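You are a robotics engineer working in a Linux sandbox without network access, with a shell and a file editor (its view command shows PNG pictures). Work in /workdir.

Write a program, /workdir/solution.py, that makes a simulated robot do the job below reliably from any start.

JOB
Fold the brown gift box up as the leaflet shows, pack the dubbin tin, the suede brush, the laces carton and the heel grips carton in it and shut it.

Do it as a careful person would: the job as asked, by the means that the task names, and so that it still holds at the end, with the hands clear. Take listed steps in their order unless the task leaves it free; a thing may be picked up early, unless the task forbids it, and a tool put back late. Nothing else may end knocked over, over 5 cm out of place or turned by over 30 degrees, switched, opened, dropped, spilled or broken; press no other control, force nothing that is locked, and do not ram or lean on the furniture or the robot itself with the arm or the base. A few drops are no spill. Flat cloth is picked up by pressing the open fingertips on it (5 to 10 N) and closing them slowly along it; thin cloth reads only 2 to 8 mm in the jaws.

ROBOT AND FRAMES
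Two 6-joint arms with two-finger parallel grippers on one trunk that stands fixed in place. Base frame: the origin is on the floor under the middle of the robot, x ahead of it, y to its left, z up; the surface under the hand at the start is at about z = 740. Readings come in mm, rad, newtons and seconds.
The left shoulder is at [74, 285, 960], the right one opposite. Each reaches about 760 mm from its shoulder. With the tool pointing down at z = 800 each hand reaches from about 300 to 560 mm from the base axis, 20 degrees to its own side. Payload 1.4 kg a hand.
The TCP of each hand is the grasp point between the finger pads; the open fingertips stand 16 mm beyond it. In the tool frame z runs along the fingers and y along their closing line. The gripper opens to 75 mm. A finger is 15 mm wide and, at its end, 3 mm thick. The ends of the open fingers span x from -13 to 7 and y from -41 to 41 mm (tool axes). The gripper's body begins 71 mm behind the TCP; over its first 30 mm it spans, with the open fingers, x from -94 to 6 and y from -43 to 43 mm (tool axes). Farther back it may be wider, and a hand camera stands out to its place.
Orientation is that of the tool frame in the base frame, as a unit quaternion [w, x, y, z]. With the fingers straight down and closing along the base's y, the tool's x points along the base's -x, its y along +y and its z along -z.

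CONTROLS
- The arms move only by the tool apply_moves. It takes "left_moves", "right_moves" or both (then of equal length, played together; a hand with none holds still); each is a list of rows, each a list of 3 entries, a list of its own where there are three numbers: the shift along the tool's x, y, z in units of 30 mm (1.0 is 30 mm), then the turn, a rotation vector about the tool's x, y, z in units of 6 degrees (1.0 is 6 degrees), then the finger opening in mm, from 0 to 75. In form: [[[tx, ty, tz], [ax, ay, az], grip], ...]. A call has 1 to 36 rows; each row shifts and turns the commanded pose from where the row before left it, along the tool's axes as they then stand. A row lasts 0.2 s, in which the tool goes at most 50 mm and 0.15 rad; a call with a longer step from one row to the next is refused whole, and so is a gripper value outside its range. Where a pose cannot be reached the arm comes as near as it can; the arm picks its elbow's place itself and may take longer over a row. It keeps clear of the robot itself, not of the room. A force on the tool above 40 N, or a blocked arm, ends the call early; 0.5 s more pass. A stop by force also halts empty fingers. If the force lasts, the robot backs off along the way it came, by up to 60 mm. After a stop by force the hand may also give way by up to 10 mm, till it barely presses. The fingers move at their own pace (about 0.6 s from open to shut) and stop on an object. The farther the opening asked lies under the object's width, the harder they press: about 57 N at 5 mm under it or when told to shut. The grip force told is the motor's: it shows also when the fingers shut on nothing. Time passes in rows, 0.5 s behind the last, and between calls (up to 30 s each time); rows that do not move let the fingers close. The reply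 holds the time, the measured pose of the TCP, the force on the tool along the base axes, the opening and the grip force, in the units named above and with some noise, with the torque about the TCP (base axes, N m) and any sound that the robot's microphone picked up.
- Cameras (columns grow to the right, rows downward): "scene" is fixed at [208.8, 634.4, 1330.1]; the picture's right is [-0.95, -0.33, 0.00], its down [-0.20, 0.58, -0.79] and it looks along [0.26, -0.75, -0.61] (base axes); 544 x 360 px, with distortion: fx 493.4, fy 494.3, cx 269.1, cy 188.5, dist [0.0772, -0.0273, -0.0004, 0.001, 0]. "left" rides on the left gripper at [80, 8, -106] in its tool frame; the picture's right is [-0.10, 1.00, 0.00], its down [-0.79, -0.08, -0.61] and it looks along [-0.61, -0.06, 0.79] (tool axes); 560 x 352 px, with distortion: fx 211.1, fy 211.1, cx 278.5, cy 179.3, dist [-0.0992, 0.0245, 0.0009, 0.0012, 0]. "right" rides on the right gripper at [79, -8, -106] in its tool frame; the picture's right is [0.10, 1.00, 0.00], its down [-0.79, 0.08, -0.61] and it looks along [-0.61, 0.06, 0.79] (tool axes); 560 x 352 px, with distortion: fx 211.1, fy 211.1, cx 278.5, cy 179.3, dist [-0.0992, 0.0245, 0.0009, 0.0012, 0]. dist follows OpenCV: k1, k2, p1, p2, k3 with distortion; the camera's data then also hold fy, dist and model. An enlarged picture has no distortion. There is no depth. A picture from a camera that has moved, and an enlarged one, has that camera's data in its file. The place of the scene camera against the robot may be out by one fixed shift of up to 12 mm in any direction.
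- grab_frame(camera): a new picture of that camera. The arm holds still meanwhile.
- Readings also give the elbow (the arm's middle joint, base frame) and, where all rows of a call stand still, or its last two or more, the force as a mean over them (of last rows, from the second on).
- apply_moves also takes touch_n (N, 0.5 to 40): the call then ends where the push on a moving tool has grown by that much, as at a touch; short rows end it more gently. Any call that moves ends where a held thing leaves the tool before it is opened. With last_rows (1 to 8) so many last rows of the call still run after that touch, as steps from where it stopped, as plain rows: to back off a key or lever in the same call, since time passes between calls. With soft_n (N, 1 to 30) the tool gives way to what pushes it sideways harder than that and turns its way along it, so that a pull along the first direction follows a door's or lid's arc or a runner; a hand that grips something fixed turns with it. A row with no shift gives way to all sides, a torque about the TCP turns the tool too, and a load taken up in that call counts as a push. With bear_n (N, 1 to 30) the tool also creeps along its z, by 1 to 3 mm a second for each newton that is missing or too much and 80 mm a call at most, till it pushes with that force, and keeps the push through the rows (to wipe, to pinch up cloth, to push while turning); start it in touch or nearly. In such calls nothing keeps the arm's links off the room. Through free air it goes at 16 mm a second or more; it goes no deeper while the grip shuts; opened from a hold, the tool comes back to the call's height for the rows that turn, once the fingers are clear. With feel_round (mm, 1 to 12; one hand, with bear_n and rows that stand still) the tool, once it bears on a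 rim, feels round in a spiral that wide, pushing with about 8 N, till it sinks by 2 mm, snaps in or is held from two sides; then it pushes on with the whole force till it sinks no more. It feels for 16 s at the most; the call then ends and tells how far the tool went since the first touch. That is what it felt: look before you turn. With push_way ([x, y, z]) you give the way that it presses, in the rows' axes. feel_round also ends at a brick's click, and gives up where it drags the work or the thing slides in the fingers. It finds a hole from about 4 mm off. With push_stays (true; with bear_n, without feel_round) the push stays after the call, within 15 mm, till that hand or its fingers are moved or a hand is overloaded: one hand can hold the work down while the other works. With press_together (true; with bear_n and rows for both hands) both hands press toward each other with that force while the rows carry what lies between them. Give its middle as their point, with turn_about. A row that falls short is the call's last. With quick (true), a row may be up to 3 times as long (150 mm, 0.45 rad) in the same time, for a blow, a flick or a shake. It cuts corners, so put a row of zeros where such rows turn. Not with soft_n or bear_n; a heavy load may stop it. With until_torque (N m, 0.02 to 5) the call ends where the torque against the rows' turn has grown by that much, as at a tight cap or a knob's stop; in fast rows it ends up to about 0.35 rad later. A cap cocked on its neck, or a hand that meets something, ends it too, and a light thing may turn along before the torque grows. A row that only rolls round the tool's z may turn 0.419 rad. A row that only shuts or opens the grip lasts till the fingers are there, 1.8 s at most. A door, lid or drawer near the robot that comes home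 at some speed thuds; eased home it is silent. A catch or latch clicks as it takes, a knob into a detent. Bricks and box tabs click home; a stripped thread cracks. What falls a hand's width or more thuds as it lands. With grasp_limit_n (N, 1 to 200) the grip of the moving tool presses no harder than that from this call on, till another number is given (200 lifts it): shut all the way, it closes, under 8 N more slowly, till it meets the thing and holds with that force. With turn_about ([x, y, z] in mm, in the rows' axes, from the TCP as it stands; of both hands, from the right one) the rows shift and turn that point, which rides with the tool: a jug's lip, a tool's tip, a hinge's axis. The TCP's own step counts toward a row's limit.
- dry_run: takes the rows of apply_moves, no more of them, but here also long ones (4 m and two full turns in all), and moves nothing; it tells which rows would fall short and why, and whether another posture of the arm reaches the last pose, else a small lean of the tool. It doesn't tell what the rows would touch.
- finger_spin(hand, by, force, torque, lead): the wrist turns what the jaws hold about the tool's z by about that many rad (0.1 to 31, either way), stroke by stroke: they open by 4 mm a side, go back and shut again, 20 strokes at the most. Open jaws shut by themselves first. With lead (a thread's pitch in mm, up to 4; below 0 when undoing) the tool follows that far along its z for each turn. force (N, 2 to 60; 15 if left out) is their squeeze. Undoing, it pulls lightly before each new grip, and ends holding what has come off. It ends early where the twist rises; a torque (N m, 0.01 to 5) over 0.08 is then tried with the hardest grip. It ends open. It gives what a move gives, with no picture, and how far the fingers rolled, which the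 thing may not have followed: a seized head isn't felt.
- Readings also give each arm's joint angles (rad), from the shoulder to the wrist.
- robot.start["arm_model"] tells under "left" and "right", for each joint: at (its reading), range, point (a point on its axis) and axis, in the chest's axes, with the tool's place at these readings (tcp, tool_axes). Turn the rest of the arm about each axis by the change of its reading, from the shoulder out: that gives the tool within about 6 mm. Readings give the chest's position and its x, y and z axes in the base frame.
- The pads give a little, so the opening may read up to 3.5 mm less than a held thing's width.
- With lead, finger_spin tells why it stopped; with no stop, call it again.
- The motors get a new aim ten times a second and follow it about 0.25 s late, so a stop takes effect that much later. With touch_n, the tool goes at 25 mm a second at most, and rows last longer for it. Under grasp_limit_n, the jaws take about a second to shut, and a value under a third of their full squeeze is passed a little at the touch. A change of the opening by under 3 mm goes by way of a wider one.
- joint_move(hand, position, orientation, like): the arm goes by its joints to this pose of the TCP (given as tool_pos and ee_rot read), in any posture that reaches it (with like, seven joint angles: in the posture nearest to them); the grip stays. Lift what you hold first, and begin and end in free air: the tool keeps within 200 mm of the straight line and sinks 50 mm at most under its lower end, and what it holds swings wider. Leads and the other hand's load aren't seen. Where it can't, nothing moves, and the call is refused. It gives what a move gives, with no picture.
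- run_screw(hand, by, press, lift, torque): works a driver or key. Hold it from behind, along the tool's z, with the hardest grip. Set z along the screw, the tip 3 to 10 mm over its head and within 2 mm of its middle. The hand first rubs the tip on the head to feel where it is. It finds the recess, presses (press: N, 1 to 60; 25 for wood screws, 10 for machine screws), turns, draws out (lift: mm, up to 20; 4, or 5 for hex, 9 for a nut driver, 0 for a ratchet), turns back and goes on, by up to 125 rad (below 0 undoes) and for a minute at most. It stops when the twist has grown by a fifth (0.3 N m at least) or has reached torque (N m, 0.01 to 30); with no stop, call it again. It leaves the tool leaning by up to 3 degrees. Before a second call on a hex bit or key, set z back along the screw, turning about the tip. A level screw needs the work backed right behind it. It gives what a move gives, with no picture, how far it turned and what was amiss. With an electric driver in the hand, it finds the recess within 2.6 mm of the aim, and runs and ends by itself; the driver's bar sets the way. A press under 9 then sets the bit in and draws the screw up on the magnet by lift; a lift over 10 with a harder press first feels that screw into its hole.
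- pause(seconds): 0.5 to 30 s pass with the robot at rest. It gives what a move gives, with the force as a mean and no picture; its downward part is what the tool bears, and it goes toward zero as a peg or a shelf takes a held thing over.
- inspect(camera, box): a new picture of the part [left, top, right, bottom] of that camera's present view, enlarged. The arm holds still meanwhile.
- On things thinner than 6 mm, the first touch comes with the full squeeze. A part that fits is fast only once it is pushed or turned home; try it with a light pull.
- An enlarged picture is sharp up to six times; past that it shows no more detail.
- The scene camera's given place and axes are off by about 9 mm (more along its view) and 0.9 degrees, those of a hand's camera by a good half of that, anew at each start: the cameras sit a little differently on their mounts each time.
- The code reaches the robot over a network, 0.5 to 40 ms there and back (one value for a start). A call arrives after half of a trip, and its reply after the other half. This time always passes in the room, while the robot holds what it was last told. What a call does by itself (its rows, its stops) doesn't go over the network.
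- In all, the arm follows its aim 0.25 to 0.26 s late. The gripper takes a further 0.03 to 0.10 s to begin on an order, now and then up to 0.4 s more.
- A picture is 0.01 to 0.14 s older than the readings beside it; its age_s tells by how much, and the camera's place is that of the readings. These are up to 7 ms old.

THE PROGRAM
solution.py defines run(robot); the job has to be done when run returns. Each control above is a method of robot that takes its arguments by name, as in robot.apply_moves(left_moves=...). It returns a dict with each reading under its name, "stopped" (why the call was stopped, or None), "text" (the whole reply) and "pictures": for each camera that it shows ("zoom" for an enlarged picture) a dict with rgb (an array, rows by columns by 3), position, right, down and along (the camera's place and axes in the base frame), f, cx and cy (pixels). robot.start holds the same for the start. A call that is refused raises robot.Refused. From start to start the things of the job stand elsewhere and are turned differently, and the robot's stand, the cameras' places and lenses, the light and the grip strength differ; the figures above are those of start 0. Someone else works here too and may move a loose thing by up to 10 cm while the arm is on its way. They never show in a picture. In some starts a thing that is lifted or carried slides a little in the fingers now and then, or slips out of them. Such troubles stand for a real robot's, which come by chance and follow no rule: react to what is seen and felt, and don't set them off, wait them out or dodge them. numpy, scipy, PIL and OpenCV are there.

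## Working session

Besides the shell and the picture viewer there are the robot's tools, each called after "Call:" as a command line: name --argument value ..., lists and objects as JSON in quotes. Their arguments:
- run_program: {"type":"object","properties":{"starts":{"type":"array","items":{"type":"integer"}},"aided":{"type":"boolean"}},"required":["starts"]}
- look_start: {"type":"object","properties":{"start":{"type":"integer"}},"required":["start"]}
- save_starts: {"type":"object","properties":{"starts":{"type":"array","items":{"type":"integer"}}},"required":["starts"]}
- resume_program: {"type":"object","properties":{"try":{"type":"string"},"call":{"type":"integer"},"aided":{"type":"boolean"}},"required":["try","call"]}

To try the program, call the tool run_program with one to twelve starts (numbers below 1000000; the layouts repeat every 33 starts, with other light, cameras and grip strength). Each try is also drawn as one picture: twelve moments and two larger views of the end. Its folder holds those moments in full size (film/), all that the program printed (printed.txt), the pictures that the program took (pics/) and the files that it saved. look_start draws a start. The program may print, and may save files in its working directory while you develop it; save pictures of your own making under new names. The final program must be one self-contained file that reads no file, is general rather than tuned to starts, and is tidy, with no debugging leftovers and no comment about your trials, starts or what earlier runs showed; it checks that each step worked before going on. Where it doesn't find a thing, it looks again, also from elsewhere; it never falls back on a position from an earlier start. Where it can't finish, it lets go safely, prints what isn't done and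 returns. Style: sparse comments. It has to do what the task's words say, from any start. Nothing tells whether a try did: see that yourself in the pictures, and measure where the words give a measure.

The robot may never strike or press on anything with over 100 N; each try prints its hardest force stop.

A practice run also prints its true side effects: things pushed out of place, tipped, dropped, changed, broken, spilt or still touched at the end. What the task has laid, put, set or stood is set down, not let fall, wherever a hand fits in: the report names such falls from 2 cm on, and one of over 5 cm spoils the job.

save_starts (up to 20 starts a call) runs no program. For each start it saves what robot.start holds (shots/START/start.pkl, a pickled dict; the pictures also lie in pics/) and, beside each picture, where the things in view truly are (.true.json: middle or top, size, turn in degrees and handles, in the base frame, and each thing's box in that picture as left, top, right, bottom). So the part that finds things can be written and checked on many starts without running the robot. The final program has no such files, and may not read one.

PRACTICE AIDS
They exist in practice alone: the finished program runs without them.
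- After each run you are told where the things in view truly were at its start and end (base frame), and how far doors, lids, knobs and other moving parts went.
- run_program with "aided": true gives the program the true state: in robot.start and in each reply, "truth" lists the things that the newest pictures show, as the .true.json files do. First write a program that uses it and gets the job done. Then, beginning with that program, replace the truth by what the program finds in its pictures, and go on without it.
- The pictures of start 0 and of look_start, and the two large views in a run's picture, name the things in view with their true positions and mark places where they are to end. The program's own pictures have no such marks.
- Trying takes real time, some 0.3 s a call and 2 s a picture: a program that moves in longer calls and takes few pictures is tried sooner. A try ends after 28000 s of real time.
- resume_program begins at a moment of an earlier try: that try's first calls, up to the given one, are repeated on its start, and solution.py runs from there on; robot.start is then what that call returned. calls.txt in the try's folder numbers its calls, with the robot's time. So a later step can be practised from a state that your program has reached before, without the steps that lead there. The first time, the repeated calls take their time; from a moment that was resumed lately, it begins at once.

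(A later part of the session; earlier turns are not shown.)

```bash
cd /workdir && cat src/job.py
```

```text
# ---------------------------------------------------------------- the job

class Job:
    def __init__(self, robot):
        self.robot, self.rig = robot, Rig(robot)
        self.world = None
        self.blocks = []

    def room(self, box=None):
        return Room(self.world.box if box is None else box, self.world.angles, self.blocks)

    def route(self, hand, goal):
        arm, room = self.rig.arm[hand], self.room()
        other = hull_at(OTHER[hand], self.rig.arm[OTHER[hand]].goal)

        def clearance(step):
            P = hull_at(hand, step)
            return min(room.clearance(P), apart(P, other) - 20)

        first = Step(arm.goal.T, goal.grip)
        need = min(25, room.clearance(hull_at(hand, first)), room.clearance(hull_at(hand, goal))) - 1
        best = min(need, 4), None
        for up, down in ((0, 0), (40, 0), (0, 40), (40, 40), (90, 40), (40, 90), (90, 90), (160, 160), (230, 230)):
            a, b = Step(raised(hand, first.T, up), goal.grip), Step(raised(hand, goal.T, down), goal.grip)
            path = by_joints(hand, first, a)[:99 * up] + by_joints(hand, a, b)[:-1] + [b][:down] + by_joints(hand, b, goal)
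            if min(arm.room(s.T) for s in path) < 0:
                continue
            clear = min(map(clearance, path))
            if clear >= best[0]:
                best = clear, path
            if clear >= need:
                break
        return best[1]

    def travel(self, hand, goal):
        path = self.route(hand, goal)
        if path is None:
            aside = self.route(OTHER[hand], rest_step(OTHER[hand]))
            if aside:
                self.rig.play(**{OTHER[hand]: aside})
                path = self.route(hand, goal)
        if path is None:
            raise Trouble(f"no free way for the {hand} hand")
        self.rig.play(**{hand: path})

    def rest(self, hand):
        if gap(self.rig.arm[hand].goal.T, rest_step(hand).T)[0] > 30:
            self.travel(hand, rest_step(hand))

    def do(self, hand, *steps, speed=8.0, turn=6.0, **options):
        """Plays steps that are given in the box frame."""
        return self.rig.play(**{hand: self.rig.line(hand, *(s.moved(self.world.box) for s in steps), speed=speed, turn=turn)}, **options)

    def look(self, hand):
        if not self.world.look(hand):
            raise Trouble("the box is not where it was")

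    def shift_box(self, place):
        """Takes the box by an upright side and slides it to that place, with new holds as needed."""
        W, rig = self.world, self.rig
        for _ in range(7):
            path = box_path(W.place, place)
            if np.linalg.norm(W.place[:2] - place[:2]) < 12 and abs(wrap(W.place[2] - place[2])) < 4:
                return
            boxes = [W.box_at(p) for p in path]
            rooms = [self.room(b) for b in boxes]
            best = 0, None
            for s, hand in product((1, -1), HANDS):
                for way in across(Handle, (0, -30, 30), s) if W.angles["side", s] > 60 else ():
                    merits = [Trial(rig.arm[hand], [way.at(z, 40).moved(W.box) for z in (20, 70)], rooms[0], way.touching).merit]
                    while merits[-1] > 0 and len(merits) <= len(boxes):
                        k = len(merits) - 1
                        merits.append(Trial(rig.arm[hand], [way.at(z, 40).moved(boxes[k]) for z in (20, 70)], rooms[k], way.touching).merit)
                    good = [m for m in merits if m > 0]
                    if len(good) > 2 and 6 * len(good) + min(good) - way.cost > best[0]:
                        best = 6 * len(good) + min(good) - way.cost, (hand, way, path[len(good) - 2])
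            if best[1] is None:
                break
            hand, way, end = best[1]
            print("shift", hand, way.frame[:3, 3], way.flip, way.lean, end)
            self.rest(OTHER[hand])
            self.travel(hand, way.at(70, 40).moved(W.box))
            self.look(hand)
            self.do(hand, way.at(20, 40), speed=15)
            rig.settle(hand, 3)
            rig.grip(hand, 0, 25)
            rig.play(**{hand: [way.at(20, 0).moved(W.box_at(p)) for p in box_path(W.place, end, 3)]})
            rig.settle(hand, 3)
            W.moved_to(inv(way.at(20, 0).T), rig.arm[hand].true())
            rig.grip(hand, 40, 200)
            self.do(hand, way.at(70, 40), speed=15)
            self.look(hand)
        raise Trouble("the box does not get to its place")

    def take_places(self, name):
        W, rig = self.world, self.rig
        ways, held = fold_moves(name)
        for way in ways:
            way.keys = way.sample()
        later = Room(W.box, {**W.angles, "back": 92, "lid": 14}, self.blocks) if name == "back" else None
        best = choose(rig.arm, W.box, ways, held, self.room(), later)
        if best is None:
            raise Trouble(f"no way to reach the {name}")
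        merit, hand, way, hold = best
        other = OTHER[hand]
        print("way", name, hand, round(merit, 1), {k: v for k, v in way.__dict__.items() if k in ("flip", "lean", "first", "last")}, move_pts(hold.T, hold.at), hold.T[:3, 2])
        self.travel(hand, way.above(45).moved(W.box))
        self.look(hand)
        self.travel(other, hold.slack(45).moved(W.box))
        self.do(other, hold.slack(2), hold, speed=12)
        return hand, way, hold

    def let_go(self, hand, hold):
        self.do(OTHER[hand], hold.slack(), hold.slack(60), speed=15)

    def pry(self, name):
        """Leaves a gap under the panel's edge."""
        W, rig = self.world, self.rig
        best = choose_one(rig.arm, W.box, pry_moves(name), self.room())
        if best is None:
            raise Trouble(f"no way to reach the {name}")
        _, hand, way = best
        print("pry", name, best[:2], way.flip, way.lean, way.frame[:3, 3])
        arm, slant = rig.arm[hand], -2.5
        self.rest(OTHER[hand])
        self.travel(hand, way.astride(slant, 50).moved(W.box))
        self.look(hand)
        for _ in range(6):
            self.do(hand, way.astride(slant, 18), speed=12)
            self.look(hand)
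            self.do(hand, way.astride(slant, 9), speed=5)
            rig.settle(hand)
            self.do(hand, way.astride(slant, 0), way.astride(slant, 0, 11), speed=3)
            before = arm.true()[:3, 3]
            self.do(hand, *[way.astride(slant, 0, 11, way.length + 3)] * 5, grasp_limit_n=10)
            span, outward = arm.width, (arm.true()[:3, 3] - before) @ (W.box @ way.frame)[:3, 1]
            print("   slant", slant, "span", round(span - way.length, 1), "outward", round(outward, 1), rig.last[hand + "_grip_force"])
            held = False
            if span > way.length + 5:
                self.do(hand, way.astride(slant, 0, 22, span - 5), *[way.tipped(t, span, span - 5 - max(t, 0) / 5) for t in (-1, 2, *range(5, way.tilt, 4), way.tilt, way.tilt)],
                        grasp_limit_n=16)
                self.mark(hand, "tipped")
                held = rig.last[hand + "_grip_force"] > 3
                self.do(hand, way.tipped(6, span, span - 6, 12), *[way.tipped(6, span, way.wide, 2)] * 2)
            else:
                self.do(hand, *[way.astride(slant, 0, 2)] * 2)
            self.do(hand, way.astride(0, 22), speed=10)
            W.loosen(4, 2)
            if held:
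                W.expect("rim" if name == "front" else name, 9, 3)
                return
            slant += 2 if span <= way.length + 5 and outward > 0 else -1.7
        raise Trouble(f"the {name} does not come up")

    def lift_off(self, hand, up):
        """Takes the load off a pressed fingertip where it has got to, so that it does not drag the card."""
        arm = self.rig.arm[hand]
        off = (move_pts(arm.true(), arm.goal.at) - move_pts(arm.goal.T, arm.goal.at)) * (1, 1, 0)
        here = arm.goal.moved(pose(p=0.6 * off))
        self.rig.go(hand, here.slack(), here.slack(up), speed=12)

    def lever(self, hand, way, rest, slant, goal, wait):
        """One hold on a panel that stands at rest degrees. Tells how the fingertips slid if it was missed."""
        rig, arm, flat = self.rig, self.rig.arm[hand], rest < 8
        first, press, low = (slant, 11, 0) if flat else (0, 24, way.edge(rest)[1] / 2)
        self.do(hand, way.stand(first, 75, up=17 + low), speed=12)
        if flat:
            self.look(hand)
        self.do(hand, way.stand(first, 75, up=8 + low), speed=5)
        rig.settle(hand, 1.0)
        self.do(hand, way.stand(first, 75), way.stand(first, 75, press=press), speed=4)
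        before, meets = arm.true()[:3, 3], way.opening(first, rest)
        self.do(hand, *[way.stand(first, 75 if flat else meets, meets - 26, press)] * 5, grasp_limit_n=10)
        span, outward = arm.width, (arm.true()[:3, 3] - before) @ (self.world.box @ way.frame)[:3, 1]
        print("   rest", round(rest), "foot", round(way.foot), "slant", slant, "span", round(span - meets, 1), "outward", round(outward, 1), rig.last[hand + "_grip_force"])
        if span < meets - 22:
            self.do(hand, *[way.stand(first, 75, press=press / 2)] * 3, grasp_limit_n=200)
            return outward
        way.foot += min(span + 2.5 - meets, 0) if flat else 0
        shut = way.opening(way.tilt, goal if way.foot > 35 else min(goal, 105))
        tilts = [*np.arange(first + 2, way.tilt, 3.5), *[way.tilt] * 5]
        steps = [way.stand(t, max(way.opening(t, min(way.carried(rest, first, t), goal)) - 3, shut), shut, 26) for t in tilts]
        if flat:
            self.do(hand, way.stand(first, span, span - 6, 24), *steps[:4], grasp_limit_n=15)
        self.do(hand, *steps[4 * flat:], grasp_limit_n=way.squeeze)
        print("   most", way.carried(rest, first, way.tilt), "w", round(arm.width, 1), "shut", round(shut, 1))
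        self.mark(hand, "tipped")
        if way.foot > 35 and arm.width < way.opening(way.tilt, min(goal, 108)) + 2:
            self.do(hand, *[way.stand(way.tilt, shut, press=26)] * 4, grasp_limit_n=200)
            self.mark(hand, "curled")
        else:
            wait = 4
        self.robot.pause(seconds=wait)
        self.do(hand, *[way.stand(t, w, press=22) for t, w in zip(np.linspace(way.tilt, 4, 6), np.linspace(min(arm.width + 8, 75), 75, 6))],
                grasp_limit_n=200)
        return 0

    def fold_up(self, name, least, goal, wait):
        """Levers a side, a wing or the flap up, hold by hold, till it stays at the least angle."""
        W, slant = self.world, -2.0
        best = choose_one(self.rig.arm, W.box, lever_moves(name), self.room())
        if best is None:
            raise Trouble(f"no way to reach the {name}")
        _, hand, way = best
        print("lever", name, best[:2], way.flip, way.lean, way.tilt, way.frame[:3, 3])
        self.rest(OTHER[hand])
        self.travel(hand, way.set_for(0).stand(slant, 75, up=55).moved(W.box))
        for _ in range(12):
            self.look(hand)
            rest = W.angles[name]
            if rest > least:
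                return
            outward = self.lever(hand, way.set_for(rest), rest, slant, goal, wait)
            self.lift_off(hand, 55)
            W.loosen(3, 1.5)
            W.expect(name, 0.57 * (min(way.carried(rest, 0, way.tilt), goal) - 9), 8)
            slant += 2 if outward > 0 else -1.7
        raise Trouble(f"the {name} does not come up")

    def tip(self, hand, way):
        """Where the working fingertip is, in the crease's frame."""
        arm = self.rig.arm[hand]
        return move_pts(inv(self.world.box @ way.frame) @ arm.true(), arm.goal.at)[1:]

    def fold_flat(self, name):
        self.pry(name)
        hand, way, hold = self.take_places(name)
        self.do(hand, way.above(15), speed=15)
        self.look(hand)
        self.do(hand, way.above(6), speed=5)
        self.rig.settle(hand)
        self.do(hand, *way.sweep(), speed=5)
        for k in range(10):
            self.do(hand, way.further(k))
            print("   tip", self.tip(hand, way))
            if self.tip(hand, way)[0] < -3:
                break
        self.mark(hand, "up")
        self.robot.pause(seconds=3)
        self.do(hand, *way.back(), speed=10)
        self.let_go(hand, hold)
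        self.world.expect(name, 55, 8)
        self.look(hand)

    def curl(self, name, wait):
        W, rig = self.world, self.rig
        best = choose_one(rig.arm, W.box, pry_moves(name, Curl), self.room())
        if best is None:
            raise Trouble(f"no way to reach the {name}")
        _, hand, way = best
        print("curl", name, best[:2], way.flip, way.lean, way.frame[:3, 3])
        self.rest(OTHER[hand])
        self.travel(hand, way.stand(75, 1, 0, 50).moved(W.box))
        self.look(hand)
        self.do(hand, way.stand(75, 1, 0, 38), speed=8)
        rig.settle(hand, 1.5)
        self.do(hand, way.stand(75, 1, 0, 0), way.stand(75, 1, 27), grasp_limit_n=200)
        self.mark(hand, "stand")
        steps = way.close()
        for part in (steps[:5], steps[5:9], steps[9:]):
            self.do(hand, *part, part[-1])
            self.mark(hand, "curl")
        self.robot.pause(seconds=wait)
        self.mark(hand, "held")
        self.do(hand, *[way.stand(g, t, 20) for g, t in ((30, 18), (38, 15), (46, 10), (54, 5), (60, 2))], way.stand(60, 2, 0), way.stand(60, 2, 0, 60), speed=12)
        W.loosen(3, 1.5)
        W.expect(name, 86, 5)
        self.look(hand)
        self.mark(hand, "done")

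    def fold_ear(self, name):
        hand, way, hold = self.take_places(name)
        self.do(hand, way.above(25), speed=15)
        self.look(hand)
        self.do(hand, way.above(0), speed=8)
        self.rig.settle(hand, 2)
        self.do(hand, *way.close(), grasp_limit_n=200)
        self.do(hand, *way.sweep(), way.sweep()[-1], turn=8, grasp_limit_n=25)
        self.mark(hand, "end")
        self.robot.pause(seconds=10)
        self.do(hand, *[way.at(deg, 0) for deg in np.linspace(way.last, 82, 7)], *[way.at(80, 28)] * 3, way.at(80, 28, 45), turn=8)
        self.let_go(hand, hold)
        self.world.expect(name, 85, 8)
        self.look(hand)

    def fold_front(self):
        hand, way, hold = self.take_places("front")
        self.do(hand, way.above(15), speed=15)
        self.look(hand)
        self.do(hand, way.above(6), speed=5)
        self.rig.settle(hand)
        steps = way.sweep()
        for part in (steps[:4], steps[4:8], steps[8:10], steps[10:]):
            self.do(hand, *part, speed=6)
            self.mark(hand, "sweep")
        self.robot.pause(seconds=10)
        self.do(hand, *way.back(), speed=12)
        self.mark(hand, "back")
        self.taken = hand, way.flip, way.lean, way.frame[1, 3], hold.__dict__

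    def roll_front(self):
        hand, flip, lean, along, h = self.taken
        way, hold = Front(flip, lean, along), Step(**h)
        self.do(hand, *way.again(), speed=7)
        steps = way.tuck()
        self.do(hand, *steps, steps[-1], speed=4)
        self.mark(hand, "tuck")
        self.do(hand, way.step((-12, 6), 0, 27, 0, (-3, 0)), *[way.step((-3.5, 7), 0, 0, 0, (0, 0))] * 8, grasp_limit_n=25)
        self.mark(hand, "squeeze 25")
        self.do(hand, *[way.step((-3.5, 7), 0, 0, 0)] * 5, grasp_limit_n=200)
        self.mark(hand, "squeeze 50")
        self.do(hand, *[way.step((-3.5, 7), 0, 0, 0)] * 5, grasp_limit_n=12)
        self.mark(hand, "relax")
        self.do(hand, *[way.step((-3.5, 5), 0, 0, 0, (0, -24))] * 3)
        self.mark(hand, "down")
        self.do(hand, *[way.step((-3.5, 5), 0, 0, 0, (0, -24))] * 3, grasp_limit_n=8)
        self.mark(hand, "down")
        self.do(hand, *[way.step((-3.5, 7), 0, 0, 0)] * 5, grasp_limit_n=4)
        self.mark(hand, "relax")
        self.do(hand, *[way.step((-3.5, 7), 0, 12, 0)] * 5, grasp_limit_n=200)
        self.mark(hand, "12")
        self.do(hand, *[way.step((-3.5, 18), 0, 30, 0)] * 3, way.step((-3.5, 70), 0, 30, 0))
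        self.let_go(hand, hold)
        for name in ("front", "rim", "inner"):
            self.world.expect(name, 90, 3)
        self.look(hand)
        self.mark(hand, "done")

    def fold_back(self):
        hand, way, hold = self.take_places("back")
        self.do(hand, way.above(12), speed=10)
        self.rig.settle(hand, 1.5)
        steps = way.sweep()
        for part in (steps[:2], steps[2:8], steps[8:15], steps[15:22], steps[22:]):
            self.do(hand, *part, speed=7)
            self.mark(hand, "sweep")
        self.robot.pause(seconds=15)
        self.do(hand, *way.back(), speed=15)
        self.let_go(hand, hold)
        self.world.expect("back", 52, 5)
        self.world.expect("lid", 3, 5)
        self.look(hand)
        self.mark(hand, "done")
```

```bash
cd /workdir && cat tmp/head.py tmp/e.py
```

```text
import sys,glob,os,pickle,copy,traceback; sys.path.insert(0,'/workdir')
from dev import *
TN={'front':'front wall','rim':'wall top','inner':'inner wall','back':'back wall','lid':'lid','flap':'lid flap'}
for _s,_n in((1,'left'),(-1,'right')):
    TN['side',_s]=_n+' side'; TN['front ear',_s]=_n+' front ear'; TN['back ear',_s]=_n+' back ear'; TN['wing',_s]=_n+' lid wing'
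USE_TRUTH=True
def take_truth(W,r):
    T={t['name']:t for t in r.get('truth') or []}
    for k,n in TN.items():
        t=T.get('brown gift box '+n)
        if t: W.expect(k,t['now'],0)
    B=true_box(T.values(),pose,rot,EZ)
    if B is not None:
        W.mean[24:27]=B[0,3],B[1,3],heading(B[:3,0]); W.cov[24:27]=0; W.cov[:,24:27]=0; W.cov[24:27,24:27]=np.diag([1,1,.3])
_pic=World.picture
def _picture(W,hand):
    v=_pic(W,hand)
    W.rig.robot.meta[W.rig.robot.n]=dict(mean=W.mean.copy(),cov=W.cov.copy(),mount=W.rig.arm[hand].mount,travel=W.rig.arm[hand].travel.copy())
    if USE_TRUTH: take_truth(W,W.reply)
    return v
World.picture=_picture
_look=World.look
def _lk(W,hand,*a,**k):
    ok=_look(W,hand,*a,**k); print(W.rig.robot.n,'look',hand,ok,f'q={W.fit.quality:.2f} n={W.fit.count}',tsum(W.reply)); return ok or USE_TRUTH
World.look=_lk
def mark(J,h,tag='',cam=None,box=None):
    rig=J.rig; a=rig.arm[h]; W=J.world; snd=[l for l in rig.last['text'].split('\n') if 'sound' in l.lower() or 'click' in l.lower()]
    r=rig.robot.inspect(camera=cam or h,box=list(box)) if box else rig.robot.grab_frame(camera=cam or h)
    T=inv(W.box)@a.true(); G=inv(W.box)@a.goal.T
    print(rig.robot.n,tag,'at',move_pts(T,a.goal.at),'err',move_pts(T,a.goal.at)-move_pts(G,a.goal.at),'F',a.force@W.box[:3,:3],'w',a.width,rig.last[h+'_grip_force'],tsum(r),*snd)
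Job.mark=mark
def zoom(J,p=(0,0,20),half=90):
    v=View(J.scene0); c=v.pixels(move_pts(J.world.box,p)); c=np.clip(c,(half,half*.66),v.size-(half,half*.66))
    J.robot.inspect(camera='scene',box=[int(c[0]-half),int(c[1]-half*.66),int(c[0]+half),int(c[1]+half*.66)])
def ckpt(J,name):
    r=J.robot; r.pause(seconds=0.5); J.rig.note(r.log[-1][2])
    W={k:v for k,v in J.world.__dict__.items() if k not in('rig','fit','view','reply','seen')}
    arms={h:{**a.__dict__,'goal':a.goal.__dict__} for h,a in J.rig.arm.items()}
    j={k:v for k,v in J.__dict__.items() if k not in('robot','rig','world')}
    os.makedirs('/workdir/ck',exist_ok=True)
    pickle.dump((name,r.n,W,arms,j),open(f"ck_{name}_{r.n}_{J.rig.last['clock']:.1f}.pkl",'wb')); print('CKPT',name,'call',r.n)
def restore(J):
    fs=sorted(glob.glob(f"/workdir/runs/*/ck_*_{J.robot.start['clock']:.1f}.pkl"),key=os.path.getmtime)
    name,n,W,arms,j=pickle.load(open(fs[-1],'rb')); J.robot.n=n; J.robot.n0=n
    J.world=World.__new__(World); J.world.__dict__.update(W); J.world.rig=J.rig; J.__dict__.update(j)
    for h,a in arms.items():
        g=Step(np.eye(4),0); g.__dict__.update(a['goal']); J.rig.arm[h].__dict__.update({**a,'goal':g})
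    print('resumed',name,n); return name
def run(robot):
    robot=Logged(robot); J=Job(robot); rig=J.rig
    robot.extra=lambda:{h:(a.aim.copy(),a.goal.T.copy(),a.q_goal.copy(),a.way.copy()) for h,a in rig.arm.items()}
    try:
        done=restore(J) if robot.start['clock']>0.01 else None
        if done is None: J.scene0=robot.start['pictures']['scene']
        names=[n for n,_ in STAGES]
        for n,f in STAGES[names.index(done)+1 if done else 0:]:
            f(J); ckpt(J,n)
    except Trouble as e:
        print('TROUBLE',e, traceback.format_exc().split('\n')[-9:-2:2])
        for c in('scene','left','right'): print(tsum(robot.grab_frame(camera=c)))
    finally: robot.save()
def truth_start(J):
    B=true_box(J.robot.start['truth'],pose,rot,EZ)
    J.world=World(J.rig,(B[0,3],B[1,3],heading(B[:3,0])),(2,2,1))
    for t in J.robot.start['truth']:
        if t['name'] in('dubbin tin','suede brush','laces carton','heel grips carton'):
            J.blocks.append((pose(rot(EZ,t['yaw']),t['centre']),np.array([-.5,.5])[:,None]*t['size']))
    for h in HANDS:
        J.rest(OTHER[h]); J.travel(h,Step(J.world.box@pose(DOWN,(-20,70*SIDE[h],130)),75)); J.look(h)
def tool(R,p,at=(0,0,TIP)):
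    return pose(R,np.array(p,float)-R@np.array(at,float))
def dry(J,h,poses):
    A=J.rig.arm[h].aim; rows=[]
    for T in poses:
        D=inv(A)@T; rows.append([(D[:3,3]/30).tolist(),(np.degrees(logr(D[:3,:3]))/6).tolist(),60]); A=T
    return J.robot.dry_run(**{h+'_moves':rows})
def sides(J):
    for s in(-1,1): J.fold_flat(('side',s))
def ears(J):
    for n in(('front ear',1),('front ear',-1),('back ear',-1),('back ear',1)): J.fold_ear(n)
def turn(J): J.shift_box(vec(390,-10,-90))
STAGES=[('start',truth_start),('sides',sides),('ears',ears),('turn',turn)]
STAGES+=[('pry',lambda J:J.pry('front')),('front',lambda J:J.fold_front()),('roll',lambda J:J.roll_front())]
def seat(J):
    hand, flip, lean, along, h = J.taken
    way=Front(flip,lean,along)
    J.do(hand,way.step((-5.5,56),0,0,0),way.step((-5.5,52),0,0,0)); J.rig.settle(hand)
    for f in (8,16,24,32):
        J.do(hand,*[way.step((-5.5,45),0,0,0,(0,-f))]*3,speed=3); J.mark(hand,f'press {f}')
    J.do(hand,way.step((-5.5,45),0,0,0),way.step((-5.5,90),0,0,0)); J.mark(hand,'up')
STAGES+=[('seat',seat)]
def true_items(J):
    seen={}
    for c in('scene',):
        for t in J.robot.grab_frame(camera=c)['truth']:
            if t['name'] in('dubbin tin','suede brush','laces carton','heel grips carton'): seen[t['name']]=t
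    print({k:(t['centre'],t['yaw']) for k,t in seen.items()})
    J.blocks=[(pose(rot(EZ,t['yaw']),t['centre']),np.array([-.5,.5])[:,None]*t['size']) for t in seen.values()]
def turn2(J):
    true_items(J); J.shift_box(vec(440,0,-110)); true_items(J)
def wing1(J): J.fold_flat(('wing',1)); J.curl(('wing',1),25)
STAGES+=[('turn2',turn2),('wing1',wing1),('wing2',lambda J:(J.fold_flat(('wing',-1)),J.curl(('wing',-1),25))),('flap',lambda J:J.fold_flat('flap')),('back',lambda J:J.fold_back())]
STAGES=STAGES[:10]+[('wing2',lambda J:J.fold_up(('wing',-1),84,150,22)),('flap',lambda J:J.fold_up('flap',48,105,5))]
STAGES+=[('back',lambda J:J.fold_back())]
def pick(J,kind,hand):
    W=J.world; room=Room(W.box,{**W.angles,'back':90,'lid':90,'flap':90},J.blocks)
    ways=[(Trial(J.rig.arm[hand],[s.moved(W.box) for s in w.sample()],room,w.touching).merit-w.cost,w) for w in across(kind,(0,))]
    m,w=max(ways,key=lambda t:t[0]); print(kind.__name__,m,w.flip,w.lean); return w
def shut(J):
    W,rig=J.world,J.rig; R,L='right','left'
    a,b=pick(J,Shut,R),pick(J,Tuck,L); J.ways=a.flip,a.lean,b.flip,b.lean
    J.travel(L,b.stop(60).moved(W.box)); J.look(L)
    J.do(L,b.stop(8),speed=10); rig.settle(L); J.do(L,b.stop(),b.stop(0,16),speed=4); J.mark(L,'stop')
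    st=a.crease(W.angles['back'])
    J.travel(R,st[0].moved(W.box)); J.look(R); st=a.crease(W.angles['back']); J.do(R,st[0]); rig.settle(R,1.5)
    for part in (st[1:4],st[4:11],st[11:16],st[16:21],st[21:]):
        J.do(R,*part,speed=8); J.mark(R,'crease')
    J.robot.pause(seconds=20); J.do(R,*a.release(),speed=14); J.mark(R,'released')
def push(J):
    W,rig=J.world,J.rig; R,L='right','left'
    a,b=Shut(*J.ways[:2],0),Tuck(*J.ways[2:],0)
    J.do(R,a.above(50),a.above(0),speed=15); J.look(R); J.do(R,a.above(0)); rig.settle(R,2)
    st=a.sweep()
    for part in (st[:3],st[3:5],st[5:]):
        J.do(R,*part,speed=5); J.mark(R,'sweep')
    J.do(R,*[a.claw(25,(-4,-6.5))]*3,speed=4); J.do(R,a.claw(25,(-1,-7))); J.mark(R,'claw')
def both(J,left,right):
    B=J.world.box; J.rig.play(left=[s.moved(B) for s in left],right=[s.moved(B) for s in right])
def fine(steps,n=3):
    return [x.toward(y,(i+1)/n) for x,y in zip(steps,steps[1:]) for i in range(n)]
def tuck(J):
    W,rig=J.world,J.rig; R,L='right','left'
    a,b=Shut(*J.ways[:2],0),Tuck(*J.ways[2:],0)
    J.do(L,b.stop(),b.step((-175,30),30,0,0),b.step((-180,100),20,0,0),b.flap(36,56,15),speed=12)
    J.look(L); st=b.bend()
    J.do(L,st[0],speed=6); rig.settle(L); J.do(L,st[1],speed=3); J.mark(L,'touch')
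    rs=[a.claw(25,(-f,-7),min(f/7,1)) for f in (1,3,6,9.5,12.5,13.5)]
    both(J,fine(st[1:4]),fine(rs[:3])); J.mark(L,'bend')
    both(J,fine(st[3:]),fine(rs[2:])); J.mark(L,'bend'); J.mark(R,'backing')
    J.do(L,*b.lower(),speed=3); J.mark(L,'lower')
    both(J,fine([b.lower()[-1],b.flap(10.5,96,0,6),b.flap(11,92,3,0)]),fine([rs[-1],a.claw(14,(-6,-7),.8),a.claw(9,(-1,-9))])); J.mark(L,'unloaded')
    J.do(L,b.flap(12,90,12),b.step((-138,85),10,0,0),b.top(38),speed=8); J.mark(L,'off')
    J.do(L,b.top(0,4),b.top(0,16),b.top(0,16),speed=6); J.mark(L,'press')
    s=a.claw(9,(0,0)); J.do(R,s,s.slack(10).moved(pose(p=(25,0,0))),a.above(0),speed=12)
    J.robot.pause(seconds=20)
    J.do(L,b.top(0),b.top(50),speed=6); J.mark(L,'done'); J.robot.pause(seconds=10); J.mark(L,'later'); zoom(J)
STAGES+=[('shut',shut),('push',push),('tuck',tuck)]
```

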